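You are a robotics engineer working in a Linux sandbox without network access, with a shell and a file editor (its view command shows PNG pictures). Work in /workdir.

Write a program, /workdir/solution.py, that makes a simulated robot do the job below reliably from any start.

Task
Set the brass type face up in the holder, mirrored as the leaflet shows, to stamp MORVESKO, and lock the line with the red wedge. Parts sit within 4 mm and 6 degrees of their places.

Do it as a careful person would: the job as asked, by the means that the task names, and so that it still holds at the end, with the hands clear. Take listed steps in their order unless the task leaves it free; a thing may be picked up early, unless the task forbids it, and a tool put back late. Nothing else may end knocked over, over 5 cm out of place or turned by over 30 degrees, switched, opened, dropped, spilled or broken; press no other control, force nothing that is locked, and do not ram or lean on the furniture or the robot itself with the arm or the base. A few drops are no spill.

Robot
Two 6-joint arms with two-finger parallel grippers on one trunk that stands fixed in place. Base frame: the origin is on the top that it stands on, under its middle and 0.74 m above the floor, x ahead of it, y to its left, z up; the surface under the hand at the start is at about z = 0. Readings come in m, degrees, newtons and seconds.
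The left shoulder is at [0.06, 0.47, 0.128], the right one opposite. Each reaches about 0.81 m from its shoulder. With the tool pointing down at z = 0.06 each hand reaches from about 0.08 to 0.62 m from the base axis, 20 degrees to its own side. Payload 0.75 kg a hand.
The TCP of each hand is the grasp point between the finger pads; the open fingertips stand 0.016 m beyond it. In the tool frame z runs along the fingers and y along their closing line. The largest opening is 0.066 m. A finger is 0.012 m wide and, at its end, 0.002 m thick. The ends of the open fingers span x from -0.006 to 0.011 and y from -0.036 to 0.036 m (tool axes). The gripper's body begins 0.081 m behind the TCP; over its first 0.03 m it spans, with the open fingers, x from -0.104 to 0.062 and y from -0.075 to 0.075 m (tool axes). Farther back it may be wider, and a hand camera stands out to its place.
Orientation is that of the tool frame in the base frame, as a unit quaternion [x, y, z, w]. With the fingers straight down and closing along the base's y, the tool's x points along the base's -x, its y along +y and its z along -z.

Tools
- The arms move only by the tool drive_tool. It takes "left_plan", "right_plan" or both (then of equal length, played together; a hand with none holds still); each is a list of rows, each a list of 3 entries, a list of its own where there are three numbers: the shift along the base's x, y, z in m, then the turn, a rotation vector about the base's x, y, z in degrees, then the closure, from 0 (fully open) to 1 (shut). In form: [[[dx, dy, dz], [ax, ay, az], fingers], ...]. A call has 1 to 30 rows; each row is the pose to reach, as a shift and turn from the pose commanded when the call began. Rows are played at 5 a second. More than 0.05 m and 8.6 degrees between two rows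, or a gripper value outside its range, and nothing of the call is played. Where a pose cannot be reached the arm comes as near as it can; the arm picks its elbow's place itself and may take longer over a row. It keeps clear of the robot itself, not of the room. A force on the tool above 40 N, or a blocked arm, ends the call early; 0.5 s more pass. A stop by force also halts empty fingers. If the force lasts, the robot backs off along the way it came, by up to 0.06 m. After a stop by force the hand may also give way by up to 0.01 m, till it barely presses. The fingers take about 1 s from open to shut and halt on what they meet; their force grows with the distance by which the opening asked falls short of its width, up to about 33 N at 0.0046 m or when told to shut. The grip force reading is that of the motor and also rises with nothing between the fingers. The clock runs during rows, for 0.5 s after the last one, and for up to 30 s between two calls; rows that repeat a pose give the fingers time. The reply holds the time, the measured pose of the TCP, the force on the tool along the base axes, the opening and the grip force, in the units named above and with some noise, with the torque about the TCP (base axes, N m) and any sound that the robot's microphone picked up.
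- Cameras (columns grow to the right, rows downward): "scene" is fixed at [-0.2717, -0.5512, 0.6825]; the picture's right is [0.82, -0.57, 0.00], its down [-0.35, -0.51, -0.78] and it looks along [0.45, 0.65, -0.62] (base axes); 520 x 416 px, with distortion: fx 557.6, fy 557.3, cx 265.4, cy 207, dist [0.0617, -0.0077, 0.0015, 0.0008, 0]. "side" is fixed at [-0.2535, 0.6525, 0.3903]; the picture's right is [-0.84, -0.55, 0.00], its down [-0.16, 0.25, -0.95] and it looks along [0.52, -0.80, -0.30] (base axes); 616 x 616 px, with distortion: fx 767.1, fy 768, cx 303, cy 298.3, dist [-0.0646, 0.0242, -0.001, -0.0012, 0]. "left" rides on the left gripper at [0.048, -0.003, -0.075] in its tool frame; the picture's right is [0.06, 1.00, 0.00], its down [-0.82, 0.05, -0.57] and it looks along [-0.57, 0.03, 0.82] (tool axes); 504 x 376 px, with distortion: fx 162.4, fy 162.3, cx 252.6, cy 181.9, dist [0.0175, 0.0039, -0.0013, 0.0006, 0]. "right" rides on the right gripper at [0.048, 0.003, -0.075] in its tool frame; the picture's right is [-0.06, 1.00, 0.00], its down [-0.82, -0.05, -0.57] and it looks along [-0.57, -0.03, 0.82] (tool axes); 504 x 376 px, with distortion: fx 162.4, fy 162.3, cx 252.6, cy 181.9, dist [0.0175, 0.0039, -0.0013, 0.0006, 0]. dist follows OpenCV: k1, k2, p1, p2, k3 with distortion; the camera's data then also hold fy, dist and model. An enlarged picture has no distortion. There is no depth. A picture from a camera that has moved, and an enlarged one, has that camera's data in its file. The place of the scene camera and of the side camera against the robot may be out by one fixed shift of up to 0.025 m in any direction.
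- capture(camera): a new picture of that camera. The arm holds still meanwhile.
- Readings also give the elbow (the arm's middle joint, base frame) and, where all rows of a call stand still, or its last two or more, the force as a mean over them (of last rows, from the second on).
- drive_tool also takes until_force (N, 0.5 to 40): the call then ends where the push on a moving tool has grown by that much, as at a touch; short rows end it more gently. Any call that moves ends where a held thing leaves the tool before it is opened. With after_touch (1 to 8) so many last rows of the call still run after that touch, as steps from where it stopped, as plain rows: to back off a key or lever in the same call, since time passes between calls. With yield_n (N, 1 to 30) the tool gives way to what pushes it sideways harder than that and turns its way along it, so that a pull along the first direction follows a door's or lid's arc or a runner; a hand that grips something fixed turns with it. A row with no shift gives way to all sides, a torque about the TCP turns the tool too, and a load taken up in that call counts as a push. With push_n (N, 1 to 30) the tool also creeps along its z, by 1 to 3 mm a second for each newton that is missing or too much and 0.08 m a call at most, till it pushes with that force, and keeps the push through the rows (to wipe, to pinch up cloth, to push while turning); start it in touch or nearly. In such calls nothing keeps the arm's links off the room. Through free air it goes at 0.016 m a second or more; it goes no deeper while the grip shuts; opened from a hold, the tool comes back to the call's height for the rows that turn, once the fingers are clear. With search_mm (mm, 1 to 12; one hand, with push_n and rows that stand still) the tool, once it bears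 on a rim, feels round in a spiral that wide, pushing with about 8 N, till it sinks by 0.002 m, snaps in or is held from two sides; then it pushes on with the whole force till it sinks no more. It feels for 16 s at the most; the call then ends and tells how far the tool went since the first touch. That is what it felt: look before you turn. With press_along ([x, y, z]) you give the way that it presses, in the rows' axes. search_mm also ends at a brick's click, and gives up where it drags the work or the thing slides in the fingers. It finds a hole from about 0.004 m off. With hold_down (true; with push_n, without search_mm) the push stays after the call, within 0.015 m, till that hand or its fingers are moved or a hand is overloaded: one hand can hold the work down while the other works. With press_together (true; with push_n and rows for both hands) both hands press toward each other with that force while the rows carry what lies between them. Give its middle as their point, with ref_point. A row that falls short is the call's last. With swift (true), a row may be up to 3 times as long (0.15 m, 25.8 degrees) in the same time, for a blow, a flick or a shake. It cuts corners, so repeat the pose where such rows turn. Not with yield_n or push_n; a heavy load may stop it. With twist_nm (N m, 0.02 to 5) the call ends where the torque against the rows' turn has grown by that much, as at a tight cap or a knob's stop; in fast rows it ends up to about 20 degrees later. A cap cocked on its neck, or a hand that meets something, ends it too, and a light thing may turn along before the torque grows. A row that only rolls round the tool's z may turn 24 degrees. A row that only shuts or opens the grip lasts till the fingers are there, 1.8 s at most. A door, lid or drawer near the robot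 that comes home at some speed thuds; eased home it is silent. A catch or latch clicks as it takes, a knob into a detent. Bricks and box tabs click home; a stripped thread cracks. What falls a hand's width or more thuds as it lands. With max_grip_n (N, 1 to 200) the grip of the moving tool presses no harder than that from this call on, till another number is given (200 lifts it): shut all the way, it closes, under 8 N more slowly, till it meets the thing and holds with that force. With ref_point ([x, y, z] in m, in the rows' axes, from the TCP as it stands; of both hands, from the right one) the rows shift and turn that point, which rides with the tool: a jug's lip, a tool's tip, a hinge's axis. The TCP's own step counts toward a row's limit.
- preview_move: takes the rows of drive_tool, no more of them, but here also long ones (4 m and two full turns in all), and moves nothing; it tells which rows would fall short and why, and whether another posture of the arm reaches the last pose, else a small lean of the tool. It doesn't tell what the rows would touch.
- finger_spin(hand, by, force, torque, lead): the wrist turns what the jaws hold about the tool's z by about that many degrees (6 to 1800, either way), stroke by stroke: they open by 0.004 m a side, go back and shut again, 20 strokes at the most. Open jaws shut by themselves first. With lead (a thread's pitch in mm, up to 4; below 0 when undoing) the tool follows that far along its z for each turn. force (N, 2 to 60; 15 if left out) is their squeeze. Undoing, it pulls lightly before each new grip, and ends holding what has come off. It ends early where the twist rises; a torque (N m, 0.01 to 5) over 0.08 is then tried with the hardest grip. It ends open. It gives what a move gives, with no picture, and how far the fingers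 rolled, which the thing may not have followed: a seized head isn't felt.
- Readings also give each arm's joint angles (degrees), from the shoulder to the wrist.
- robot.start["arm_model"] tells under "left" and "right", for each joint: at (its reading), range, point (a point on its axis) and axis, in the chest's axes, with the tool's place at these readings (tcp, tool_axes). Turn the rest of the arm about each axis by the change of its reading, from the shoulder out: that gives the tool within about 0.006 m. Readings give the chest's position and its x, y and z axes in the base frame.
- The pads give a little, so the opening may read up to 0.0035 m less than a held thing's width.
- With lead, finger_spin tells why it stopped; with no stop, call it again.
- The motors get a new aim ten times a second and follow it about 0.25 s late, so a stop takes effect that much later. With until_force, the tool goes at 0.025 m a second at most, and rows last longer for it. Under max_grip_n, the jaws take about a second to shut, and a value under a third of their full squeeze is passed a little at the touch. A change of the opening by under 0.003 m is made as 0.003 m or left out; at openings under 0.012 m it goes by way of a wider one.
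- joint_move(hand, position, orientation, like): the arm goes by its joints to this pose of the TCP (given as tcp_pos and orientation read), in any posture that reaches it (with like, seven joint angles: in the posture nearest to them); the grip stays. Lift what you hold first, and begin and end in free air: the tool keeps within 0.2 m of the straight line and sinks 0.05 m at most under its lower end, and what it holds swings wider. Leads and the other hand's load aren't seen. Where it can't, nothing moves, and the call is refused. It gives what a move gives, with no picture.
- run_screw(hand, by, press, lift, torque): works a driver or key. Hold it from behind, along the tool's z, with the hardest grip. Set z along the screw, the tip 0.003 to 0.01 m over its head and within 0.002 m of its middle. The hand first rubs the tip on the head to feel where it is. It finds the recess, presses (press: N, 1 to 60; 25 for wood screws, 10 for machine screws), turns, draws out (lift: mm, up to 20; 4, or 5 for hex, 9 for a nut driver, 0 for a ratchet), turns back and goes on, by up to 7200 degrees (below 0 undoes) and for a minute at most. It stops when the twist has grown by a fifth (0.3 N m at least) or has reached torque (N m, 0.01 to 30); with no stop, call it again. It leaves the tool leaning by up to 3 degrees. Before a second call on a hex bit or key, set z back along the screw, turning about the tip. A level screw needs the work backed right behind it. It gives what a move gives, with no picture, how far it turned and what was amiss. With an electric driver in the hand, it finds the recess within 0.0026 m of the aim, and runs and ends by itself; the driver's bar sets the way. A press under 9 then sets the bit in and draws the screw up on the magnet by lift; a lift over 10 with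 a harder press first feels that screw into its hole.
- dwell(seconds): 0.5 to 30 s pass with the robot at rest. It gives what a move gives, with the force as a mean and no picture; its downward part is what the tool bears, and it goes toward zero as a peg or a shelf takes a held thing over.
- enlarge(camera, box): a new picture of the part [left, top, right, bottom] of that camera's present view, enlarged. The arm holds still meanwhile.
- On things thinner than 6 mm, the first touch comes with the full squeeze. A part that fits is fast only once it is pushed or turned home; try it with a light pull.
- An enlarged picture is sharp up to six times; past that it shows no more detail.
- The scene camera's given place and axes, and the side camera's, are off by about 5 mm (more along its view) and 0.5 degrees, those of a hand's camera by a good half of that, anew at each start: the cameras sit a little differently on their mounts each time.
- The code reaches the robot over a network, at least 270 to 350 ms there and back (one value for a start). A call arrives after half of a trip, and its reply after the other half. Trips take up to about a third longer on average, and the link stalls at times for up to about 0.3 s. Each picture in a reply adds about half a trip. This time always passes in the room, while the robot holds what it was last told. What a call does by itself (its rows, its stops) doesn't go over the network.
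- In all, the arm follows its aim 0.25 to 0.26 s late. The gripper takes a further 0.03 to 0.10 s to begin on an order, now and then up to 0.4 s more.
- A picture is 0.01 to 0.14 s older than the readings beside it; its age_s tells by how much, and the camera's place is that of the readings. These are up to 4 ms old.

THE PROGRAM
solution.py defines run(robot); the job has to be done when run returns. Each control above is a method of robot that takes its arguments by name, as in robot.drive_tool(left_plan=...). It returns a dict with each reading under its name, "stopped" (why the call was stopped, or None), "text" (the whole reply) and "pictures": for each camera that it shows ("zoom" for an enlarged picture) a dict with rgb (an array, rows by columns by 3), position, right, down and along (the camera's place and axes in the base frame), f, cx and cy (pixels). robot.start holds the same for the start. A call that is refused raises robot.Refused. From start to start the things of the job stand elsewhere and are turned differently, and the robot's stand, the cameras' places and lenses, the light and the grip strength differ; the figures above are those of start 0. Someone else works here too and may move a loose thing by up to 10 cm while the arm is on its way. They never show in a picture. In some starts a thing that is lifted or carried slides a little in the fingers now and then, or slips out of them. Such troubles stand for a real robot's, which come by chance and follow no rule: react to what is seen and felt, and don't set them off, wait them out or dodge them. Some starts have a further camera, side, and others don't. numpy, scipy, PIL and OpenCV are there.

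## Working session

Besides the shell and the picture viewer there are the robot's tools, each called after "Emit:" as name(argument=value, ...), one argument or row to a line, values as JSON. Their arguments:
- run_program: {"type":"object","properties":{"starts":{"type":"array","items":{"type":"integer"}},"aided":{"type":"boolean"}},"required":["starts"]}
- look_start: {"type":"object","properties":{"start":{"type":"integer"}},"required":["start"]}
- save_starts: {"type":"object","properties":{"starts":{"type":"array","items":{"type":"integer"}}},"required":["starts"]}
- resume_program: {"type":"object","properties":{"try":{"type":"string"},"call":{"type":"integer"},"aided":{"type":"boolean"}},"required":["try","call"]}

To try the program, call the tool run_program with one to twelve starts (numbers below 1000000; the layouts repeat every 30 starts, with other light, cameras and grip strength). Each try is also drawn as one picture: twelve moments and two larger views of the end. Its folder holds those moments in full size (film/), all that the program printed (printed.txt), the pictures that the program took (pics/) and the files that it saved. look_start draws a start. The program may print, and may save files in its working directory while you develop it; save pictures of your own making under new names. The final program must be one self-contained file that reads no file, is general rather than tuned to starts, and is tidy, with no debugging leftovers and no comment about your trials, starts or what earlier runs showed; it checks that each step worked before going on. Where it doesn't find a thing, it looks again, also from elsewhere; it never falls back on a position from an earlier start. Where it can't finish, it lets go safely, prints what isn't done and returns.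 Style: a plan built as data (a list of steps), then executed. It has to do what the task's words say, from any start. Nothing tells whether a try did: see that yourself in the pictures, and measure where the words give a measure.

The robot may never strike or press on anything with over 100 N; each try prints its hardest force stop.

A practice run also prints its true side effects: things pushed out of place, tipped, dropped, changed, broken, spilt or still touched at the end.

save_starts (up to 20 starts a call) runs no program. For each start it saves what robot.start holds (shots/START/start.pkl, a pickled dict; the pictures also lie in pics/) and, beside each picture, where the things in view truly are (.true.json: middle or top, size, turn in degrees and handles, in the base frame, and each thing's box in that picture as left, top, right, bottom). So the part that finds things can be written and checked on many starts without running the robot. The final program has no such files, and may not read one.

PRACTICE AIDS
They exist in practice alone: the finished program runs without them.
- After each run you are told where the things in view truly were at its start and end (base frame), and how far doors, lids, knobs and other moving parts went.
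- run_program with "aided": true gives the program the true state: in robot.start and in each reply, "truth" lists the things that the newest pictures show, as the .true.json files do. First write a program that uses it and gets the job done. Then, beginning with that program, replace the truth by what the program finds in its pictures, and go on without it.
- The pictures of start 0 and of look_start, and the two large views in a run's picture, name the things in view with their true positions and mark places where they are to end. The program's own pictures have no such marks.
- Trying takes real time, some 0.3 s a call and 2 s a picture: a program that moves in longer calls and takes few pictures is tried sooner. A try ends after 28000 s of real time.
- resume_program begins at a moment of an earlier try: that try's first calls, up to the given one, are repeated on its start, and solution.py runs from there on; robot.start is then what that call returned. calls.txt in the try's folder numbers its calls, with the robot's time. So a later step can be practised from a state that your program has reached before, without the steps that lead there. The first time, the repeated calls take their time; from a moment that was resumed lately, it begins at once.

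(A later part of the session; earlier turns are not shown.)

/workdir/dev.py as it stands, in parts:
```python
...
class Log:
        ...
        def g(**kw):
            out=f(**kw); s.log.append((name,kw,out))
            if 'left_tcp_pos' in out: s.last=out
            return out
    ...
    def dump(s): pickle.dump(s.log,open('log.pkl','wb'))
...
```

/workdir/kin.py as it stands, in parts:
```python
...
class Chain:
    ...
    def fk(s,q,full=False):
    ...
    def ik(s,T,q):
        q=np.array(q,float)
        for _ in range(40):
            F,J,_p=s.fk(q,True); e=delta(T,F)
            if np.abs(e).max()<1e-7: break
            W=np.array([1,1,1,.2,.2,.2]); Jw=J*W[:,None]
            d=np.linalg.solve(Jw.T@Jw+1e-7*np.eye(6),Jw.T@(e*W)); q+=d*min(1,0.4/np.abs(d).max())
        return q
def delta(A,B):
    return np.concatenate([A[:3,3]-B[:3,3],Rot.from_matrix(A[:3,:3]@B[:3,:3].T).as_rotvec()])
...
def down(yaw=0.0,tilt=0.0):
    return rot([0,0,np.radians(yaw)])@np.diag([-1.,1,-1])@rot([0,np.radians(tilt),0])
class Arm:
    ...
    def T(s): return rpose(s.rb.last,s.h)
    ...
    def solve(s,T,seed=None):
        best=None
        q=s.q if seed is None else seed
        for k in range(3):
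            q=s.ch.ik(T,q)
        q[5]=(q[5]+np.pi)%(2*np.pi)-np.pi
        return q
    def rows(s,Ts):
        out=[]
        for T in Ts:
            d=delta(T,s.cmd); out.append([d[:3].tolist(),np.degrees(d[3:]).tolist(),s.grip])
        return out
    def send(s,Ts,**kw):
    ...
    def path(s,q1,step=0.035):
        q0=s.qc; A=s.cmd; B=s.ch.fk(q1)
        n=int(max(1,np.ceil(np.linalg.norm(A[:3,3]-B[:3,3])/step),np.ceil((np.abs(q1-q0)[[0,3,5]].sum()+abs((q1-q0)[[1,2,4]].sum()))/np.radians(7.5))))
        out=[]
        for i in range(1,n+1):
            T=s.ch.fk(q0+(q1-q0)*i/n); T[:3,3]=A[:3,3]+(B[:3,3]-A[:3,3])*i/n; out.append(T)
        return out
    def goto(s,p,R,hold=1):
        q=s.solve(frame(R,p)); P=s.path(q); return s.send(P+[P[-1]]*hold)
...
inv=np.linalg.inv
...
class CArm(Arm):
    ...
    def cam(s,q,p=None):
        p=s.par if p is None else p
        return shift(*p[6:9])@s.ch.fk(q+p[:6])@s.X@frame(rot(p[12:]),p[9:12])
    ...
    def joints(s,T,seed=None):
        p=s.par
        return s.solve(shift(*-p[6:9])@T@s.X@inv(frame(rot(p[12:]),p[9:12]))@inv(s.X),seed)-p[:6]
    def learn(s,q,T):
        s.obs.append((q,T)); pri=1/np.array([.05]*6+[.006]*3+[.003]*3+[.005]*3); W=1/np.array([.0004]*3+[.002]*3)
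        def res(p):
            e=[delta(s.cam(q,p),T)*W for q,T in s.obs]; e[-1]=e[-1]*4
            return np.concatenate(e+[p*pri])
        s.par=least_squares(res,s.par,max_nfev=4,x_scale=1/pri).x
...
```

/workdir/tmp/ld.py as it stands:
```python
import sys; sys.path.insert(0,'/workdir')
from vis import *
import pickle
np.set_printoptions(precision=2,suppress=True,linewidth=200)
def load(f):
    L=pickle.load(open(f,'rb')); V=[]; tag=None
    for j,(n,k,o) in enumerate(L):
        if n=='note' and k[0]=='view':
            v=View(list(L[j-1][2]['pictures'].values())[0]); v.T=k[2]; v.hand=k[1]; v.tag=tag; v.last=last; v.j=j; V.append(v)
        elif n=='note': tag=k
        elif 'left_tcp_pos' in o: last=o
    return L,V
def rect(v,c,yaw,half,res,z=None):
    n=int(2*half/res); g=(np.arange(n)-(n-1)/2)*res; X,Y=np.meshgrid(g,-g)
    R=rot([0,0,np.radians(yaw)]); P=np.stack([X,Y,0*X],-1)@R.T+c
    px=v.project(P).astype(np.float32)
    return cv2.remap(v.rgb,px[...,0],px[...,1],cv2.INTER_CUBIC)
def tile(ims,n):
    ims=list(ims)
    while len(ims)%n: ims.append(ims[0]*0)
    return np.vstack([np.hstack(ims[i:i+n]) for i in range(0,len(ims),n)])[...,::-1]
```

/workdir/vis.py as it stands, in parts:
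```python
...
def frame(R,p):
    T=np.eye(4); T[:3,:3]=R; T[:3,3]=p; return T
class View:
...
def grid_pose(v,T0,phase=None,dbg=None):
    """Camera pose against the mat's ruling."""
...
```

```bash
cd /workdir && head -75 runs/007_start4/printed.txt | cut -c1-190; grep -c '!!' runs/007_start4/printed.txt
```

```text
far err [-0.4 -2.8  1.1] [-0.24 -0.08  0.08] e [ 41.28  56.2  -46.63  -0.25  -9.7  -48.72] left [-0.15 -0.32  0.74 -0.   -0.17 -0.23]
0 err [-0.8 -1.   2.5] [-0.41 -0.08 -0.49] e [-0.15  1.57  5.38 -0.   -6.69 -0.23] left [-0.1   0.29 -0.01 -0.06  0.12  0.4 ]
1 err [-0.5  1.5 -1.6] [ 0.49  0.32 -0.32] e [-0.1   0.29 -0.01 -0.06  0.12  0.4 ] left [ 0.06 -0.17 -0.02 -0.15 -0.37  0.43]
2 err [0.1 0.1 0. ] [ 0.  0. -0.] e [ 0.06 -0.17 -0.02 -0.15 -0.37  0.43] left [ 0.01  0.01 -0.02  0.    0.01  0.01]
3 err [ 0.1 -0.2  0.3] [-0.16 -0.   -0.  ] e [ 0.01  0.01 -0.02  0.    0.01  0.01] left [ 0.02  0.08 -0.08 -0.05  0.15  0.04]
4 err [-0.3  0.4  0.3] [-0.    0.16 -0.  ] e [ 0.02  0.08 -0.08 -0.05  0.15  0.04] left [ 0.04  0.08 -0.07 -0.16 -0.06  0.09]
dwell [-0.4  0.4  0.1]
dwell [-0.3  0.3 -0.1]
re err [-0.4  0.3 -0.2] [ 0.08  0.24 -0.  ] e [ 0.06 -0.04  0.05 -0.21 -0.16  0.12] left [ 0.05 -0.04  0.02 -0.21 -0.14  0.11]
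down err [0.3 0.5 0.7] [-0.16 -0.16 -0.  ] e [ 0.05  0.69  1.16 -0.21 -2.01  0.11] left [ 0.01  0.26 -0.31  0.11  0.26 -0.02]
down err [-1.3  1.5 -1.5] [0.41 0.24 0.16] e [ 0.01  0.26 -0.31  0.11  0.26 -0.02] left [-0.05 -0.05 -0.21 -0.11 -0.2  -0.18]
slide err [-0.4  1.3 -2.1] [0.41 0.24 0.16] e [ 0.1   0.7  -1.53 -0.11  0.36 -0.03] left [ 0.04 -0.18 -0.1  -0.11 -0.18 -0.09]
[[ 0.19 -1.22 -0.89 -0.99 -0.35  0.6 ]
 [ 0.5   0.51 -0.44 -0.81 -0.57  0.77]]
far err [ 1.6 -1.1  9.2] [-0.35 -2.23  0.02] e [-28.79 -35.03  41.06  -0.04  -6.52  91.05] left [-0.73  1.5   0.13  1.39  0.24 -1.28]
0 err [2.8 2.4 5.1] [ 0.27 -1.47  0.49] e [-0.73  5.09  4.33  1.39 -7.56 -1.29] left [-0.09  0.96 -0.09  1.41  0.01 -1.3 ]
1 err [ 3.   3.8 -1.1] [ 0.9  -0.71  0.74] e [-0.09  0.96 -0.09  1.41  0.01 -1.3 ] left [ 0.15 -0.11 -0.11  1.34  0.13 -1.29]
2 err [-2.  -2.3 -0.8] [ 0.14 -0.08 -0.57] e [ 0.15 -0.11 -0.11  1.34  0.13 -1.29] left [-0.63 -0.12 -0.03  0.19  0.11 -0.16]
3 err [ 0.5 -1.1  0.4] [-0.44 -0.12 -0.09] e [-0.63 -0.12 -0.03  0.19  0.11 -0.16] left [ 0.07  0.08 -0.01 -0.29  0.32  0.31]
4 err [3.5 2.  0.4] [ 0.49 -0.94 -0.68] e [ 0.07  0.08 -0.01 -0.29  0.32  0.31] left [0.07 0.05 0.02 1.16 0.29 0.14]
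dwell [3.4 2.1 0.2]
dwell [ 3.2  2.2 -0.1]
re err [-0.6  0.7 -0.1] [ 0.33  0.09 -0.34] e [ 0.02 -0.   -0.03  1.24  0.29  0.05] left [-0.09 -0.03  0.01  0.22 -0.27  0.14]
down err [-0.7  0.4 -0.3] [0.05 0.25 0.27] e [-0.09  1.25  1.08  0.22 -2.62  0.13] left [ 0.05 -0.03 -0.03 -0.16 -0.16 -0.13]
down err [ 0.3  1.5 -0.4] [ 0.36 -0.02  0.02] e [ 0.05 -0.03 -0.03 -0.16 -0.16 -0.13] left [ 0.06 -0.05 -0.03  0.34 -0.15 -0.15]
slide err [ 0.2  0.5 -0.7] [ 0.28 -0.16 -0.09] e [ 0.57  0.4  -0.62  0.34 -0.01  0.37] left [-0.1  -0.09 -0.05  0.38  0.06 -0.22]
[[-0.36  0.35 -0.97  0.51 -0.41 -0.54]
 [-0.26  1.28 -0.44  0.49 -0.44 -0.73]]
!! None ["left hand out of reach, approached as far as the arm can: row 17 (row 17: the arm would meet the robot's body; short by 0.011 m and 4.0 degrees)"]
far err [ 4.4  9.4 -9.6] [0.24 1.38 3.97] e [ 34.92  34.45 -64.82   0.32  30.33 -85.16] left [ 1.18  1.47 -4.46 -1.31  2.48 -2.65]
!! None ["left hand out of reach, approached as far as the arm can: row 1 (row 1: the arm would meet the robot's body; short by 0.029 m and 4.0 degrees)"]
0 err [ 4.4  8.  30.4] [-0.16  1.3   3.73] e [ 1.18  2.67  1.09 -1.31 -4.27 -2.65] left [ 1.15  2.69  1.06 -1.31 -3.85 -2.44]
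!! None ["left hand out of reach, approached as far as the arm can: row 1 (row 1: the arm would meet the robot's body; short by 0.031 m and 4.0 degrees)"]
1 err [ 4.4  8.  30.2] [-0.16  1.3   3.73] e [ 1.15  2.69  1.06 -1.31 -3.85 -2.44] left [ 1.15  2.69  1.04 -1.31 -3.82 -2.43]
!! None ["left hand out of reach, approached as far as the arm can: row 1 (row 1: the arm would meet the robot's body; short by 0.031 m and 4.0 degrees)"]
2 err [ 4.4  8.  30.1] [-0.16  1.3   3.73] e [ 1.15  2.69  1.04 -1.31 -3.82 -2.43] left [ 1.15  2.68  1.02 -1.31 -3.8  -2.43]
!! None ["left hand out of reach, approached as far as the arm can: row 1 (row 1: the arm would meet the robot's body; short by 0.032 m and 4.0 degrees)"]
3 err [ 4.4  8.  29.9] [-0.16  1.3   3.73] e [ 1.15  2.68  1.02 -1.31 -3.8  -2.43] left [ 1.15  2.68  0.99 -1.31 -3.77 -2.43]
!! None ["left hand out of reach, approached as far as the arm can: row 1 (row 1: the arm would meet the robot's body; short by 0.032 m and 4.0 degrees)"]
4 err [ 4.3  8.1 29.6] [-0.16  1.3   3.73] e [ 1.15  2.68  0.99 -1.31 -3.77 -2.43] left [ 1.14  2.7   0.9  -1.31 -3.69 -2.44]
dwell [ 4.3  8.1 29.4]
dwell [ 4.5  7.9 29.1]
!! None ["left hand out of reach, approached as far as the arm can: row 1 (row 1: the arm would meet the robot's body; short by 0.031 m and 4.0 degrees)"]
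re err [ 4.5  7.9 29. ] [-0.08  1.38  3.73] e [ 1.18  2.54  1.08 -1.38 -3.81 -2.39] left [ 1.18  2.54  1.06 -1.38 -3.79 -2.39]
!! None ["left hand out of reach, approached as far as the arm can: row 1 (row 1: the arm would meet the robot's body; short by 0.019 m and 2.0 degrees)"]
down err [ 4.8  7.9 40.6] [-0.   1.3  3.4] e [ 1.18  3.1   2.39 -1.38 -5.68 -2.39] left [ 1.17  3.01  2.46 -1.28 -5.73 -2.09]
!! None ["left hand out of reach, approached as far as the arm can: row 1 (row 1: the arm would meet the robot's body; short by 0.021 m and 2.0 degrees)"]
down err [ 4.7  8.  40.2] [-0.   1.3  3.4] e [ 1.17  3.01  2.46 -1.28 -5.73 -2.09] left [ 1.17  3.03  2.35 -1.28 -5.64 -2.09]
!! None ["left hand out of reach, approached as far as the arm can: row 1 (row 1: the arm would meet the robot's body; short by 0.021 m and 2.0 degrees)"]
slide err [ 4.7 12.  40.1] [-0.   1.3  3.4] e [ 1.25  3.97  0.65 -1.28 -4.88 -2.  ] left [ 1.25  3.97  0.64 -1.28 -4.86 -2.  ]
[[-0.36  0.35  0.    0.    0.    0.  ]
 [ 0.    0.    0.    0.    0.   -0.73]]
far err [1.  4.  1.3] [ 0.32 -0.32  0.16] e [ 41.63  56.52 -47.01  -0.69  -9.27 -48.6 ] left [-0.12 -0.54  1.16  0.21 -0.21  0.01]
0 err [-0.2  2.   4.1] [ 0.32 -0.    0.16] e [-0.12  1.35  5.78  0.21 -6.72  0.01] left [-0.05  0.08  0.68 -0.11 -0.45  0.14]
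1 err [ 0.2 -0.6 -1.6] [0.08 0.08 0.  ] e [-0.05  0.08  0.68 -0.11 -0.45  0.14] left [ 0.09  0.04 -0.39 -0.11  0.4   0.12]
2 err [-0.8 -3.6 -1.3] [-0.73  0.41  0.  ] e [ 0.09  0.04 -0.39 -0.11  0.4   0.12] left [ 0.11  0.08 -0.41 -0.15 -0.5   0.15]
3 err [ 0.2 -2.2 -1.2] [-0.65  0.16  0.  ] e [ 0.11  0.08 -0.41 -0.15 -0.5   0.15] left [ 0.08 -0.13 -0.01  0.06 -0.52  0.07]
4 err [ 0.3  0.  -1.3] [-0.08  0.24  0.  ] e [ 0.08 -0.13 -0.01  0.06 -0.52  0.07] left [ 0.11 -0.2   0.09 -0.21 -0.04  0.17]
dwell [ 0.3  0.  -1. ]
dwell [ 0.   0.1 -0.3]
re err [-0.3 -1.   0.1] [-0.24  0.24 -0.08] e [ 0.04 -0.   -0.06 -0.11  0.11  0.07] left [ 0.07 -0.    0.02 -0.16 -0.33  0.03]
down err [0.4 0.1 2. ] [ 0.49 -0.16 -0.16] e [ 0.07  0.73  1.15 -0.16 -2.19  0.03] left [ 0.04  0.44 -0.36 -0.    0.43 -0.12]
down err [-0.4 -1.6 -2.8] [-0.32  0.16  0.08] e [ 0.04  0.44 -0.36 -0.    0.43 -0.12] left [ 0.04 -0.1  -0.38 -0.05  0.13  0.13]
slide err [0.  2.2 0.9] [-0.08  0.08  0.16] e [-0.11 -0.85  0.91 -0.05 -0.42 -0.02] left [-0.06 -0.42  0.91 -0.05 -0.59  0.12]
[[ 0.2  -1.62 -0.09 -0.95 -0.3   0.57]
 [ 0.57  0.38 -0.22 -0.81 -0.47  0.85]]
far err [2.3 1.  9.8] [ 1.25 -1.56  0.13] e [-28.62 -33.74  39.42  -0.03  -5.78  31.55] left [0.06 1.54 0.21 0.14 0.25 0.14]
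0 err [-0.3 -1.1  2.9] [ 0.11  0.03 -0.09] e [ 0.06  5.14  4.41  0.14 -7.55  0.13] left [ 0.17  0.49  0.03 -0.12 -0.46  0.14]
1 err [ 0.1 -0.4  0.5] [ 0.11  0.03 -0.09] e [ 0.17  0.49  0.03 -0.12 -0.46  0.14] left [ 0.13  0.12 -0.03 -0.12 -0.03  0.1 ]
2 err [0.1 0.  0.1] [-0.08 -0.14  0.27] e [ 0.13  0.12 -0.03 -0.12 -0.03  0.1 ] left [-0.08  0.03 -0.01  0.18  0.03  0.09]
3 err [ 0.1  0.1 -0.1] [-0.05 -0.25  0.27] e [-0.08  0.03 -0.01  0.18  0.03  0.09] left [-0.13  0.05 -0.09  0.24  0.19  0.01]
4 err [ 0.8 -0.6 -0.5] [-0.05 -0.25  0.02] e [-0.13  0.05 -0.09  0.24  0.19  0.01] left [ 0.05  0.01 -0.12  0.24  0.26 -0.06]
dwell [ 0.6 -0.8 -0.7]
dwell [ 0.6 -1.2 -1.1]
re err [-0.6 -0.1 -1.1] [ 0.22  0.06 -0.09] e [ 0.13 -0.02 -0.22  0.18  0.29  0.06] left [ 0.07  0.03 -0.29 -0.24  0.36  0.1 ]
20
```

```bash
cd /workdir && python - <<'EOF'
import pickle,numpy as np
from scipy.spatial.transform import Rotation as Rot
np.set_printoptions(precision=4,suppress=True,linewidth=200)
for i in range(0,30,3):
    s=pickle.load(open(f'shots/{i}/start.pkl','rb'))
    print(i,[ (np.array(s[h+'_tcp_pos']),np.round((Rot.from_quat(s[h+'_orientation'])*Rot.from_quat([0,1,0,0]).inv()).as_rotvec(degrees=True),2)) for h in('left','right')], s['chest position'])
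L=pickle.load(open('runs/007_start4/log.pkl','rb'))
print(L[3][2]['text'])
EOF
cat > solution.py <<'EOF'
import sys; sys.path.insert(0,'/workdir')
from dev import Log
from kin import *
np.set_printoptions(precision=2,suppress=True,linewidth=200)
def run(robot):
    rb=Log(robot)
    try:
        A={h:CArm(rb,h) for h in ('left','right')}
        def jm(a,T):
            r=rb.joint_move(hand=a.h,position=T[:3,3].tolist(),orientation=Rot.from_matrix(T[:3,:3]).as_quat().tolist()); a.cmd=T; a.qc=a.ch.ik(T,a.q)
            print('jm',r['t'],delta(a.T,T)[:3]*1e3,np.degrees(a.qc-a.q),r['text'][:200].replace('\n','|'))
        for h,sg in (('left',1),('right',-1)):
            jm(A[h],frame(down(0),[0.25,sg*0.36,0.22]))
        for h,sg in (('left',1),('right',-1)):
            a=A[h]
            for p,yaw in (([0.22,sg*0.0,0.09],-sg*90),([0.3,sg*0.25,0.09],sg*30),([0.3,sg*0.25,0.09],-sg*130),([0.12,sg*0.25,0.09],-sg*30)):
                q=a.solve(frame(down(yaw),p)); P=a.path(q)
                P+=[a.ch.fk(q+m*(-1)**i*a.band*[2.5,1.6,-2,2.5,2.5,2.5]) for i,m in enumerate(np.linspace(1,0,9))]
                a.send(P+[P[-1]]); print(h,p,yaw,np.degrees(a.qc-a.q))
            for yaw in ((-90,90,0) if h=='left' else (90,)):
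                a.goto([0.26,sg*0.05,0.08],down(yaw if yaw*sg<90 else 60))
                print(h,'yaw',yaw)
                for y in np.arange(-0.12,0.161,0.04)*sg:
                    lo,hi=0.05,0.22
                    for k in range(7):
                        x=(lo+hi)/2
                        r=rb.preview_move(**{h+'_plan':a.rows([frame(down(yaw),[0.24,y,0.055]),frame(down(yaw),[x,y,0.055])])})
                        if 'every row is in reach' in r['text']: hi=x
                        else: lo=x; why=r['text']
                    print(round(y,3),round(hi,4),why[:150])
            a.goto([0.25,sg*0.36,0.22],down(0))
    finally:
        rb.dump()
EOF
```

```text
0 [(array([0.2755, 0.0859, 0.2743]), array([ 0.8 ,  0.46, -0.34])), (array([ 0.3127, -0.1629,  0.2281]), array([-0.57,  0.46,  0.46]))] [-0.0001, -0.0, 0.1279]
3 [(array([0.294 , 0.1966, 0.2785]), array([ 0.57,  0.57, -0.23])), (array([ 0.3374, -0.1016,  0.2269]), array([-0.69,  0.57,  0.34]))] [0.0001, -0.0001, 0.128]
6 [(array([0.3281, 0.1287, 0.227 ]), array([ 0.69,  0.57, -0.34])), (array([ 0.3142, -0.1609,  0.2805]), array([-0.57,  0.46,  0.46]))] [0.0002, -0.0001, 0.1281]
9 [(array([0.3433, 0.0797, 0.2537]), array([ 0.8 ,  0.57, -0.23])), (array([ 0.3331, -0.2519,  0.256 ]), array([-0.46,  0.57,  0.11]))] [-0.0, 0.0001, 0.1281]
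12 [(array([0.2742, 0.0905, 0.2756]), array([ 0.69,  0.46, -0.34])), (array([ 0.2963, -0.1927,  0.289 ]), array([-0.46,  0.34,  0.34]))] [0.0001, 0.0, 0.1279]
15 [(array([0.3085, 0.1727, 0.2495]), array([ 0.57,  0.46, -0.23])), (array([ 0.3307, -0.1224,  0.227 ]), array([-0.69,  0.46,  0.23]))] [-0.0001, 0.0001, 0.1279]
18 [(array([0.3319, 0.1191, 0.2518]), array([ 0.92,  0.57, -0.34])), (array([ 0.2764, -0.0822,  0.2599]), array([-0.8 ,  0.46,  0.34]))] [0.0, 0.0001, 0.128]
21 [(array([0.3483, 0.0546, 0.226 ]), array([ 0.8 ,  0.57, -0.34])), (array([ 0.3655, -0.1999,  0.2277]), array([-0.57,  0.69,  0.34]))] [-0.0002, 0.0002, 0.1279]
24 [(array([0.3953, 0.268 , 0.2278]), array([ 0.46,  0.69, -0.11])), (array([ 0.2797, -0.0711,  0.2537]), array([-0.69,  0.57,  0.34]))] [0.0001, 0.0, 0.128]
27 [(array([0.3345, 0.1116, 0.2271]), array([ 0.8 ,  0.46, -0.34])), (array([ 0.2634, -0.1178,  0.2839]), array([-0.69,  0.46,  0.34]))] [0.0003, -0.0, 0.1283]
t: 8.5
left_tcp_pos: [0.2196, -0.0028, 0.1111]
left_orientation: [0.707, 0.708, -0.001, 0.002]
left_force: [-3.1, 9.7, -1.8]
left_ft_torque: [-0.17, -0.04, 0.02]
left_gripper_width: 0.066
left_gripper_force: 0.0
left_joint angles: [71.4, 30.1, 0.0, 68.9, -0.1, 80.8, -18.5]
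left_elbow: [0.1241, 0.2792, 0.358]
right_tcp_pos: [0.2506, -0.3587, 0.2231]
right_orientation: [0.001, 1.0, 0.005, 0.0]
right_force: [3.6, 2.8, 1.1]
right_ft_torque: [0.0, -0.2, 0.01]
right_gripper_width: 0.066
right_gripper_force: 0.0
right_joint angles: [29.8, -26.4, 0.0, 116.5, 0.5, 89.7, 29.9]
right_elbow: [-0.0099, -0.5102, 0.4229]
left joints allow a turn about the tool's z of: [150.0, -190.0]
chest position: [-0.0, 0.0001, 0.128]
chest axes: [[1.0, 0.0, 0.0], [0.0, 1.0, 0.0], [0.0, 0.0, 1.0]]
```

Emit:
run_program(
  starts=[4],
  aided=true,
)

```text
start 4: the program ran to its end; ended at 165 s after 244 calls; force stops 0; side effects: none; picture: runs/008_start4/film.png
truly, at the start (base frame, m): brass type middle [0.211, 0.257, 0.024], turned -175.0 degrees; brass type middle [0.356, 0.232, 0.024], turned 177.0 degrees; brass type middle [0.366, 0.113, 0.024], turned 130.0 degrees; brass type middle [0.246, -0.227, 0.024], turned -109.0 degrees; brass type middle [0.377, -0.054, 0.024], turned 131.0 degrees; brass type middle [0.353, -0.331, 0.024], turned 158.0 degrees; brass type middle [0.383, 0.021, 0.024], turned -79.0 degrees; brass type middle [0.279, -0.149, 0.024], turned -112.0 degrees; locking wedge middle [0.248, -0.287, 0.022], turned -151.0 degrees; spare type middle [0.218, -0.168, 0.024], turned -90.0 degrees; foil type holder middle [0.274, -0.028, 0.024], turned -90.0 degrees; spare type middle [0.288, 0.216, 0.024], turned -90.0 degrees; foil type board middle [0.276, -0.028, 0.01], turned -90.0 degrees; foil type leaflet middle [0.538, -0.13, 0.133], turned -88.0 degrees; spare type middle [0.218, 0.164, 0.024], turned -90.0 degrees
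truly, at the end (base frame, m): brass type middle [0.211, 0.257, 0.024], turned -175.0 degrees; brass type middle [0.356, 0.232, 0.024], turned 177.0 degrees; brass type middle [0.366, 0.113, 0.024], turned 130.0 degrees; brass type middle [0.246, -0.227, 0.024], turned -109.0 degrees; brass type middle [0.377, -0.054, 0.024], turned 131.0 degrees; brass type middle [0.353, -0.331, 0.024], turned 158.0 degrees; brass type middle [0.383, 0.021, 0.024], turned -79.0 degrees; brass type middle [0.279, -0.149, 0.024], turned -112.0 degrees; locking wedge middle [0.248, -0.287, 0.022], turned -151.0 degrees; spare type middle [0.288, 0.216, 0.024], turned -90.0 degrees; spare type middle [0.218, -0.168, 0.024], turned -90.0 degrees; spare type middle [0.218, 0.164, 0.024], turned -90.0 degrees; foil type holder middle [0.274, -0.028, 0.024], turned -90.0 degrees; foil type leaflet middle [0.538, -0.13, 0.133], turned -88.0 degrees; foil type board middle [0.276, -0.028, 0.01], turned -90.0 degrees; beeswax tin middle [0.606, 0.532, 0.025], turned -75.0 degrees
ould meet the robot's body; short by 0.004 m and 0.0 degrees; no clear posture reaches the last pos
0.0 0.1695 left hand would fall short: row 2 (row 2: the arm would meet the robot's body; short by 0.003 m and 0.0 degrees; no clear posture reaches the last pos
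0.04 0.1576 left hand would fall short: row 2 (row 2: the arm would meet the robot's body; short by 0.004 m and 0.0 degrees; no clear posture reaches the last pos
0.08 0.1483 left hand would fall short: row 2 (row 2: the arm would meet the robot's body; short by 0.004 m and 0.0 degrees; no clear posture reaches the last pos
0.12 0.1403 left hand would fall short: row 2 (row 2: the arm would meet the robot's body; short by 0.004 m and 0.0 degrees; no clear posture reaches the last pos
0.16 0.1323 left hand would fall short: row 2 (row 2: the arm would meet the robot's body; short by 0.003 m and 0.0 degrees; no clear posture reaches the last pos
right [0.22, -0.0, 0.09] 90 [-0.05 -0.92 -0.54  0.17 -0.02  0.08]
right [0.3, -0.25, 0.09] -30 [ 0.09 -0.86 -0.36 -0.03 -0.02  0.08]
right [0.3, -0.25, 0.09] 130 [ 0.05 -0.8  -0.34  0.09  0.06 -0.05]
right [0.12, -0.25, 0.09] 30 [-0.06 -0.62 -0.27  0.3  -0.01 -0.54]
right yaw 90
0.12 0.22 right hand would fall short: row 1, 2 (row 1: the arm is stretched; short by 0.028 m and 0.0 degrees; no clear posture reaches the last pose from here
0.08 0.1881 right hand would fall short: row 2 (row 2: the arm would meet the robot's body; short by 0.003 m and 0.0 degrees; no clear posture reaches the last po
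0.04 0.1775 right hand would fall short: row 2 (row 2: the arm would meet the robot's body; short by 0.004 m and 0.0 degrees; no clear posture reaches the last po
-0.0 0.1695 right hand would fall short: row 2 (row 2: the arm would meet the robot's body; short by 0.003 m and 0.0 degrees; no clear posture reaches the last po
-0.04 0.1576 right hand would fall short: row 2 (row 2: the arm would meet the robot's body; short by 0.004 m and 0.0 degrees; no clear posture reaches the last po
-0.08 0.1483 right hand would fall short: row 2 (row 2: the arm would meet the robot's body; short by 0.004 m and 0.0 degrees; no clear posture reaches the last po
-0.12 0.1403 right hand would fall short: row 2 (row 2: the arm would meet the robot's body; short by 0.004 m and 0.0 degrees; no clear posture reaches the last po
-0.16 0.1323 right hand would fall short: row 2 (row 2: the arm would meet the robot's body; short by 0.003 m and 0.0 degrees; no clear posture reaches the last po
```

```bash
cd /workdir && head -40 runs/008_start4/printed.txt | cut -c1-170; python - <<'EOF'
import pickle
L=pickle.load(open('runs/008_start4/log.pkl','rb'))
s=set()
for n,k,o in L:
    if n=='preview_move':
        t=o['text']
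        if t[:60] not in s: s.add(t[:60]); print(t[:500])
print(L[0][2]['arm_model']['left'])
EOF
```

```text
jm 2.0 [ 1.  -0.5 -2.3] [-0.03 -0.78  0.14  0.05 -0.18  0.08] t: 2.0|left_tcp_pos: [0.251, 0.3595, 0.2177]|left_orientation: [0.001, 1.0, 0.004, -0.006]|left_force: [4.2,
jm 3.9 [ 0.3  0.4 -2.9] [-0.15 -0.59 -0.12  0.11 -0.01 -0.15] t: 3.9|left_tcp_pos: [0.2507, 0.3597, 0.2173]|left_orientation: [0.001, 1.0, 0.004, -0.007]|left_force: [3.5
left [0.22, 0.0, 0.09] -90 [ 0.07 -1.07 -0.39  0.12  0.12  0.2 ]
left [0.3, 0.25, 0.09] 30 [-0.15 -0.88 -0.25  0.19  0.01 -0.14]
left [0.3, 0.25, 0.09] -130 [ 0.01 -0.63 -0.42 -0.01  0.18  0.11]
left [0.12, 0.25, 0.09] -30 [ 0.15 -0.43 -0.24 -0.12 -0.06  0.33]
left yaw -90
-0.12 0.22 left hand would fall short: row 1, 2 (row 1: the arm is stretched; short by 0.028 m and 0.0 degrees; no clear posture reaches the last pose from here;
-0.08 0.1881 left hand would fall short: row 2 (row 2: the arm would meet the robot's body; short by 0.003 m and 0.0 degrees; no clear posture reaches the last pos
-0.04 0.1775 left hand would fall short: row 2 (row 2: the arm would meet the robot's body; short by 0.004 m and 0.0 degrees; no clear posture reaches the last pos
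0.0 0.1695 left hand would fall short: row 2 (row 2: the arm would meet the robot's body; short by 0.003 m and 0.0 degrees; no clear posture reaches the last pos
0.04 0.1576 left hand would fall short: row 2 (row 2: the arm would meet the robot's body; short by 0.004 m and 0.0 degrees; no clear posture reaches the last pos
0.08 0.1483 left hand would fall short: row 2 (row 2: the arm would meet the robot's body; short by 0.004 m and 0.0 degrees; no clear posture reaches the last pos
0.12 0.1416 left hand would fall short: row 2 (row 2: the arm would meet the robot's body; short by 0.003 m and 0.0 degrees; no clear posture reaches the last pos
0.16 0.1323 left hand would fall short: row 2 (row 2: the arm would meet the robot's body; short by 0.003 m and 0.0 degrees; no clear posture reaches the last pos
left yaw 90
-0.12 0.22 left hand would fall short: row 1, 2 (row 1: the arm is stretched; short by 0.028 m and 5.0 degrees; no clear posture reaches the last pose from here;
-0.08 0.1881 left hand would fall short: row 2 (row 2: the arm would meet the robot's body; short by 0.003 m and 0.0 degrees; no clear posture reaches the last pos
-0.04 0.1775 left hand would fall short: row 2 (row 2: the arm would meet the robot's body; short by 0.004 m and 0.0 degrees; no clear posture reaches the last pos
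0.0 0.1695 left hand would fall short: row 2 (row 2: the arm would meet the robot's body; short by 0.003 m and 0.0 degrees; no clear posture reaches the last pos
0.04 0.1602 left hand would fall short: row 2 (row 2: the arm would meet the robot's body; short by 0.004 m and 0.0 degrees; no clear posture reaches the last pos
0.08 0.1496 left hand would fall short: row 2 (row 2: the arm would meet the robot's body; short by 0.004 m and 0.0 degrees; no clear posture reaches the last pos
0.12 0.1416 left hand would fall short: row 2 (row 2: the arm would meet the robot's body; short by 0.003 m and 0.0 degrees; no clear posture reaches the last pos
0.16 0.1323 left hand would fall short: row 2 (row 2: the arm would meet the robot's body; short by 0.003 m and 0.0 degrees; no clear posture reaches the last pos
left yaw 0
-0.12 0.22 left hand would fall short: row 1, 2 (row 1: joint 2 at its end (1 is at the shoulder); short by 0.028 m and 0.0 degrees; no clear posture reaches the
-0.08 0.1881 left hand would fall short: row 2 (row 2: the arm would meet the robot's body; short by 0.003 m and 0.0 degrees; no clear posture reaches the last pos
-0.04 0.1775 left hand would fall short: row 2 (row 2: the arm would meet the robot's body; short by 0.004 m and 0.0 degrees; no clear posture reaches the last pos
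0.0 0.1695 left hand would fall short: row 2 (row 2: the arm would meet the robot's body; short by 0.003 m and 0.0 degrees; no clear posture reaches the last pos
0.04 0.1576 left hand would fall short: row 2 (row 2: the arm would meet the robot's body; short by 0.004 m and 0.0 degrees; no clear posture reaches the last pos
0.08 0.1483 left hand would fall short: row 2 (row 2: the arm would meet the robot's body; short by 0.004 m and 0.0 degrees; no clear posture reaches the last pos
0.12 0.1403 left hand would fall short: row 2 (row 2: the arm would meet the robot's body; short by 0.004 m and 0.0 degrees; no clear posture reaches the last pos
0.16 0.1323 left hand would fall short: row 2 (row 2: the arm would meet the robot's body; short by 0.003 m and 0.0 degrees; no clear posture reaches the last pos
right [0.22, -0.0, 0.09] 90 [-0.05 -0.92 -0.54  0.17 -0.02  0.08]
right [0.3, -0.25, 0.09] -30 [ 0.09 -0.86 -0.36 -0.03 -0.02  0.08]
right [0.3, -0.25, 0.09] 130 [ 0.05 -0.8  -0.34  0.09  0.06 -0.05]
right [0.12, -0.25, 0.09] 30 [-0.06 -0.62 -0.27  0.3  -0.01 -0.54]
right yaw 90
0.12 0.22 right hand would fall short: row 1, 2 (row 1: the arm is stretched; short by 0.028 m and 0.0 degrees; no clear posture reaches the last pose from here
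0.08 0.1881 right hand would fall short: row 2 (row 2: the arm would meet the robot's body; short by 0.003 m and 0.0 degrees; no clear posture reaches the last po
left hand would fall short: row 1, 2 (row 1: the arm is stretched; short by 0.028 m and 0.0 degrees; no clear posture reaches the last pose from here; it does with the tool turned by [-21.0, 21.0, 0.0] degrees about the base axes)
left hand would fall short: row 2 (row 2: the arm would meet the robot's body; short by 0.056 m and 0.0 degrees; no clear posture reaches the last pose from here; it does with the tool turned by [-21.0, 21.0, 0.0] degrees about the base axes)
every row is in reach
left hand would fall short: row 1, 2 (row 1: joint 2 at its end (1 is at the shoulder); short by 0.028 m and 0.0 degrees; no clear posture reaches the last pose from here; it does with the tool turned by [-21.0, 21.0, 0.0] degrees about the base axes)
right hand would fall short: row 1, 2 (row 1: the arm is stretched; short by 0.028 m and 0.0 degrees; no clear posture reaches the last pose from here; it does with the tool turned by [21.0, 21.0, 0.0] degrees about the base axes)
right hand would fall short: row 2 (row 2: the arm would meet the robot's body; short by 0.054 m and 0.0 degrees; no clear posture reaches the last pose from here; it does with the tool turned by [21.0, 21.0, 0.0] degrees about the base axes)
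{'at': [51.11, 13.28, 0.0, 64.63, 0.01, 103.05, 50.83], 'range': [[-175.0, 175.0], [-104.0, 70.0], [0.0, 0.0], [2.0, 178.0], [-175.0, 175.0], [-105.0, 126.0], [-175.0, 175.0]], 'point': [[0.06, 0.47, -0.048], [0.06, 0.47, 0.0], [0.06, 0.47, 0.0], [0.1396, 0.3713, 0.2783], [0.2624, 0.219, 0.3202], [0.3238, 0.1429, 0.3412], [0.3227, 0.1443, 0.2364]], 'axis': [[0.0, 0.0, -1.0], [0.7784, 0.6278, 0.0], [0.0, 0.0, 0.0], [0.7784, 0.6278, 0.0], [-0.6139, 0.7611, -0.2094], [0.7784, 0.6278, -0.0001], [0.0106, -0.0129, 0.9999]], 'slides': [False, False, False, False, False, False, False], 'tcp': [0.3218, 0.1455, 0.1415], 'tool_axes': [[-0.9999, 0.004, 0.0098], [0.0041, 0.9999, 0.0129], [-0.0098, 0.0129, -0.9999]]}
```

```bash
cd /workdir && cat > solution.py <<'EOF'
import sys; sys.path.insert(0,'/workdir')
from dev import Log
from kin import *
np.set_printoptions(precision=2,suppress=True,linewidth=200)
def run(robot):
    rb=Log(robot)
    try:
        A={h:CArm(rb,h) for h in ('left','right')}
        def jm(a,T):
            r=rb.joint_move(hand=a.h,position=T[:3,3].tolist(),orientation=Rot.from_matrix(T[:3,:3]).as_quat().tolist()); a.cmd=T; a.qc=a.ch.ik(T,a.q)
        for h,sg in (('left',1),('right',-1)):
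            jm(A[h],frame(down(0),[0.25,sg*0.36,0.22]))
        a=A['left']; h='left'
        for rad,z,tilt in ((0.2,0.055,0),(0.28,0.055,0),(0.36,0.055,0),(0.47,0.055,0),(0.36,0.2,0),(0.47,0.2,0),(0.36,0.35,0),(0.47,0.055,20),(0.55,0.055,40),(0.3,0.055,-25)):
            q=a.solve(frame(down(0,tilt),[0.06+rad,0.47,z]),a.ch.q0.copy()) 
            def T(j1):
                q2=q.copy(); q2[0]+=np.radians(j1); return a.ch.fk(q2)
            lo,hi=55,100
            for k in range(8):
                x=(lo+hi)/2
                r=rb.preview_move(**{h+'_plan':a.rows([T(55),T(x)])})
                if 'every row is in reach' in r['text']: lo=x
                else: hi=x; why=r['text']
            r=rb.preview_move(**{h+'_plan':a.rows([T(55),T(90)])})
            print(rad,z,tilt,np.degrees(q),round(lo,2),why[30:100],'|',r['text'][30:])
        q=a.solve(frame(down(0),[0.06+0.36,0.47,0.1]),a.ch.q0.copy())
        for j1 in (70,86,88):
            q[0]=np.radians(j1); q[5]=q[0]; Tq=a.ch.fk(q)
            try:
                jm(a,Tq); print('jm',j1,np.degrees(a.q),rb.last['text'][-200:])
            except robot.Refused as e: print('refused',j1,e)
        rb.capture(camera='scene')
    finally:
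        rb.dump()
EOF
cat > tmp/t20.py <<'EOF'
from ld import *
from kin import *
class RB: pass
for f in ('005_start2','005_start3','005_start5','005_start14','006_start4'):
    L=pickle.load(open(f'runs/{f}/log.pkl','rb')); rb=RB(); rb.start=rb.last=L[0][2]
    for h in ('left','right'):
        a=CArm(rb,h); n=0
        for j,(nm,k,o) in enumerate(L):
            if 'left_tcp_pos' in o: rb.last=o
            if nm=='capture' and k['camera']==h:
                v=View(o['pictures'][h]); q=a.ch.ik(v.read@inv(a.Xn),a.q); g=grid_pose(v,a.cam(q),np.array([0.046,0.012]))
                if g and g['share']>0.8: a.learn(q,g['T']); n+=1
        sg=1 if h=='left' else -1
        q=a.joints(frame(down(-sg*90),[0.171,0,0.06]),a.ch.q0.copy())
        print(f,h,n,np.degrees(a.par[:6]),a.par[6:9]*1e3,'j1',np.degrees(q[0]).round(2))
EOF
cd /workdir && PYTHONPATH=tmp python tmp/t20.py
```

```text
Traceback (most recent call last):
  File "/workdir/tmp/t20.py", line 1, in <module>
    from ld import *
  File "/workdir/tmp/ld.py", line 2, in <module>
    from vis import *
  File "/workdir/vis.py", line 1, in <module>
    import numpy as np, cv2
ModuleNotFoundError: No module named 'cv2'
```

Emit:
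run_program(
  starts=[1],
  aided=true,
)

```text
start 1: the program ran to its end; ended at 38 s after 96 calls; force stops 0; side effects: none; picture: runs/009_start1/film.png
truly, at the start (base frame, m): brass type middle [0.082, 0.105, 0.009], turned 103.0 degrees; brass type middle [0.242, 0.275, 0.024], turned -74.0 degrees; brass type middle [0.266, -0.235, 0.024], turned -26.0 degrees; brass type middle [0.131, -0.324, 0.024], turned -106.0 degrees; brass type middle [0.303, 0.099, 0.024], turned 133.0 degrees; brass type middle [0.234, -0.34, 0.024], turned -19.0 degrees; brass type middle [0.324, 0.037, 0.024], turned 35.0 degrees; brass type middle [0.271, -0.145, 0.024], turned -73.0 degrees; locking wedge middle [0.144, -0.216, 0.022], turned -39.0 degrees; foil type leaflet middle [0.473, -0.055, 0.133], turned -88.0 degrees; spare type middle [0.238, 0.216, 0.024], turned -90.0 degrees; spare type middle [0.168, -0.168, 0.024], turned -90.0 degrees; spare type middle [0.168, 0.164, 0.024], turned -90.0 degrees; foil type board middle [0.226, -0.028, 0.01], turned -90.0 degrees; foil type holder middle [0.224, -0.028, 0.024], turned -90.0 degrees
truly, at the end (base frame, m): brass type middle [0.082, 0.105, 0.009], turned 103.0 degrees; brass type middle [0.242, 0.275, 0.024], turned -74.0 degrees; brass type middle [0.266, -0.235, 0.024], turned -26.0 degrees; brass type middle [0.131, -0.324, 0.024], turned -106.0 degrees; brass type middle [0.303, 0.099, 0.024], turned 133.0 degrees; brass type middle [0.234, -0.34, 0.024], turned -19.0 degrees; brass type middle [0.324, 0.037, 0.024], turned 35.0 degrees; brass type middle [0.271, -0.145, 0.024], turned -73.0 degrees; locking wedge middle [0.144, -0.216, 0.022], turned -39.0 degrees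; spare type middle [0.168, 0.164, 0.024], turned -90.0 degrees; spare type middle [0.238, 0.216, 0.024], turned -90.0 degrees; foil type holder middle [0.224, -0.028, 0.024], turned -90.0 degrees; foil type board middle [0.226, -0.028, 0.01], turned -90.0 degrees; spare type middle [0.168, -0.168, 0.024], turned -90.0 degrees; foil type leaflet middle [0.473, -0.055, 0.133], turned -88.0 degrees; waxed thread cone middle [0.566, -0.608, 0.064], turned 40.0 degrees
by [0.0, 30.0, 0.0] degrees about the base axes)
0.47 0.055 0 [ 0.03 27.53 84.31  0.   68.21 -0.02] 76.97 w 2 (row 2: the arm would meet the robot's body; short by 0.004 m and  | w 2 (row 2: the arm would meet the robot's body; short by 0.109 m and 14.0 degrees; no clear posture reaches the last pose from here)
0.36 0.2 0 [ 0.03  0.33 94.98  0.   84.74 -0.01] 77.15 w 2 (row 2: the arm would meet the robot's body; short by 0.004 m and  | w 2 (row 2: the arm would meet the robot's body; short by 0.083 m and 13.0 degrees; no clear posture reaches the last pose from here; it does with the tool turned by [0.0, 30.0, 0.0] degrees about the base axes)
0.47 0.2 0 [ 0.03 22.65 63.92  0.   93.48 -0.02] 76.97 w 2 (row 2: the arm would meet the robot's body; short by 0.004 m and  | w 2 (row 2: the arm would meet the robot's body; short by 0.109 m and 14.0 degrees; no clear posture reaches the last pose from here)
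0.36 0.35 0 [  0.03   5.74  58.72   0.   115.59  -0.01] 77.15 w 2 (row 2: the arm would meet the robot's body; short by 0.004 m and  | w 2 (row 2: the arm would meet the robot's body; short by 0.083 m and 13.0 degrees; no clear posture reaches the last pose from here; it does with the tool turned by [0.0, 30.0, 0.0] degrees about the base axes)
0.47 0.055 20 [ 0.02 42.26 60.66  0.01 97.12 -0.02] 76.97 w 2 (row 2: the arm would meet the robot's body; short by 0.004 m and  | w 2 (row 2: the arm would meet the robot's body; short by 0.109 m and 14.0 degrees; no clear posture reaches the last pose from here)
0.55 0.055 40 [  0.02  66.25  22.9    0.01 130.89  -0.02] 55 w 1, 2 (row 1: joint 5 at its end (1 is at the shoulder); short by 0.0 | w 1, 2 (row 1: joint 5 at its end (1 is at the shoulder); short by 0.007 m and 1.0 degrees; no clear posture reaches the last pose from here)
0.3 0.055 -25 [  0.06 -13.15 144.31  -0.05  23.88   0.06] 77.15 w 2 (row 2: the arm would meet the robot's body; short by 0.004 m and  | w 2 (row 2: the arm would meet the robot's body; short by 0.069 m and 13.0 degrees; no clear posture reaches the last pose from here; it does with the tool turned by [0.0, 14.0, -6.0] degrees about the base axes)
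jm 70 [ 69.97   5.18 109.71  -0.07  66.43  69.73] oint angles: [30.2, -26.1, 0.0, 117.5, -0.1, 89.3, 30.0]
right_elbow: [-0.008, -0.5102, 0.4239]
chest position: [0.0001, 0.0002, 0.1278]
chest axes: [[1.0, 0.0, 0.0], [0.0, 1.0, 0.0], [0.0, 0.0, 1.0]]
refused 86 it found no way there; nothing moved
refused 88 it found no way there; nothing moved
```

```bash
cd /workdir && head -3 runs/009_start1/printed.txt | cut -c1-200; python tmp/t20.py
```

```text
0.2 0.055 0 [  0.06 -19.31 145.21   0.01  54.15   0.02] 77.32 w 2 (row 2: the arm would meet the robot's body; short by 0.003 m and  | w 2 (row 2: the arm would meet the robot's body; short by 0.047 m
0.28 0.055 0 [  0.04  -4.18 130.25   0.01  53.97  -0.  ] 76.97 w 2 (row 2: the arm would meet the robot's body; short by 0.003 m and  | w 2 (row 2: the arm would meet the robot's body; short by 0.065 
0.36 0.055 0 [  0.03   9.08 113.13   0.01  57.83  -0.01] 77.15 w 2 (row 2: the arm would meet the robot's body; short by 0.004 m and  | w 2 (row 2: the arm would meet the robot's body; short by 0.083 
005_start2 left 13 [ 1.47  0.11 -0.16 -4.12 -1.8  -1.89] [-6.29 -1.12  3.68] j1 74.38
005_start2 right 13 [ 0.72  0.21 -0.48 -2.23 -1.35  0.5 ] [-6.92  1.85 -1.41] j1 74.95
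005_start3 left 14 [ 0.24 -0.18 -0.2  -0.85 -1.44 -1.96] [-5.44 -0.98  0.04] j1 75.77
005_start3 right 13 [ 0.52 -0.27 -0.24 -1.15  2.39 -0.69] [ 8.61 -0.06 -4.67] j1 77.05
005_start5 left 13 [ 1.41  0.94 -1.26 -6.26  0.92 -0.23] [-3.87 -5.5  -0.81] j1 74.96
005_start5 right 12 [ 0.45  0.12 -0.88 -1.26  2.44  4.01] [ 4.57  0.37 -3.05] j1 76.96
005_start14 left 13 [-0.75 -0.47  0.27  2.56 -0.38  1.19] [0.62 2.78 1.39] j1 77.87
005_start14 right 13 [ 0.39 -0.23  0.35 -1.06 -1.39 -2.68] [-3.69  0.87 -0.89] j1 75.54
006_start4 left 18 [-0.5  -0.26 -0.05  2.34 -1.07 -0.93] [-2.98  2.55  0.2 ] j1 77.07
006_start4 right 20 [-1.23 -0.12 -0.5   4.18 -0.36  1.08] [-3.14 -3.   -1.96] j1 77.71
```

View /workdir/runs/009_start1/film.png

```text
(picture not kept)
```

```bash
cd /workdir && python - <<'EOF'
import pickle,json
L=pickle.load(open('runs/009_start1/log.pkl','rb'))
for t in L[0][2]['truth'][:1]+L[0][2]['truth'][8:10]+L[0][2]['truth'][-2:]: print(t)
print([ (n,list(o.keys())) for n,k,o in L if n=='capture'][0])
print([ (list(o.keys())) for n,k,o in L if n=='joint_move'][0])
p=L[0][2]['pictures']['left']; print({k:v for k,v in p.items() if k!='rgb'})
print([len(o.get('truth',[])) for n,k,o in L if n!='preview_move'])
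EOF
```

```text
{'name': 'brass type', 'centre': [0.082, 0.105, 0.009], 'size': [0.019, 0.018, 0.023], 'yaw': 103.0, 'tilt': 90, 'foot_top_z': [0.0, 0.018]}
{'name': 'locking wedge', 'centre': [0.144, -0.216, 0.022], 'size': [0.02, 0.018, 0.02], 'yaw': -39.0, 'tilt': 0, 'foot_top_z': [0.012, 0.033]}
{'name': 'foil type leaflet', 'centre': [0.473, -0.055, 0.133], 'size': [0.42, 0.193, 0.265], 'yaw': -88.0, 'tilt': 0, 'foot_top_z': [0.0, 0.265]}
{'name': 'foil type board', 'centre': [0.226, -0.028, 0.01], 'size': [0.68, 0.24, 0.019], 'yaw': -90.0, 'tilt': 0, 'foot_top_z': [0.0, 0.019]}
{'name': 'foil type holder', 'centre': [0.224, -0.028, 0.024], 'size': [0.173, 0.147, 0.024], 'yaw': -90.0, 'tilt': 0, 'foot_top_z': [0.012, 0.036]}
('capture', ['stopped', 'text', 'taken', 'truth', 'pictures'])
['stopped', 'text', 't', 'left_tcp_pos', 'left_orientation', 'left_force', 'left_ft_torque', 'left_gripper_width', 'left_gripper_force', 'left_joint angles', 'left_elbow', 'right_tcp_pos', 'right_orientation', 'right_force', 'right_ft_torque', 'right_gripper_width', 'right_gripper_force', 'right_joint angles', 'right_elbow', 'chest position', 'chest axes', 'truth', 'pictures']
{'position': array([0.2868, 0.1092, 0.3031]), 'right': array([-0.0544,  0.9984,  0.0118]), 'down': array([0.8228, 0.0382, 0.5671]), 'along': array([ 0.5658,  0.0405, -0.8236]), 'f': 162.4, 'cx': 252.6, 'cy': 181.9, 'fy': 162.3, 'dist': array([ 0.0175,  0.0039, -0.0013,  0.0006,  0.    ]), 'model': 'radial', 'age_s': 0.023}
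[15, 16, 16, 16, 16]
```

```bash
cd /workdir && python - <<'EOF'
import cv2,numpy as np
d='runs/006_start4/pics/'
ims=[cv2.imread(d+f) for f in ('009_zoom.png','013_zoom.png','032_zoom.png','033_zoom.png','092_zoom.png','037_left.png')]
cv2.imwrite('tmp/a.png',np.vstack([np.hstack([cv2.resize(i,(504,376)) for i in ims[k:k+3]]) for k in (0,3)]))
EOF
```

```text
(no output)
```

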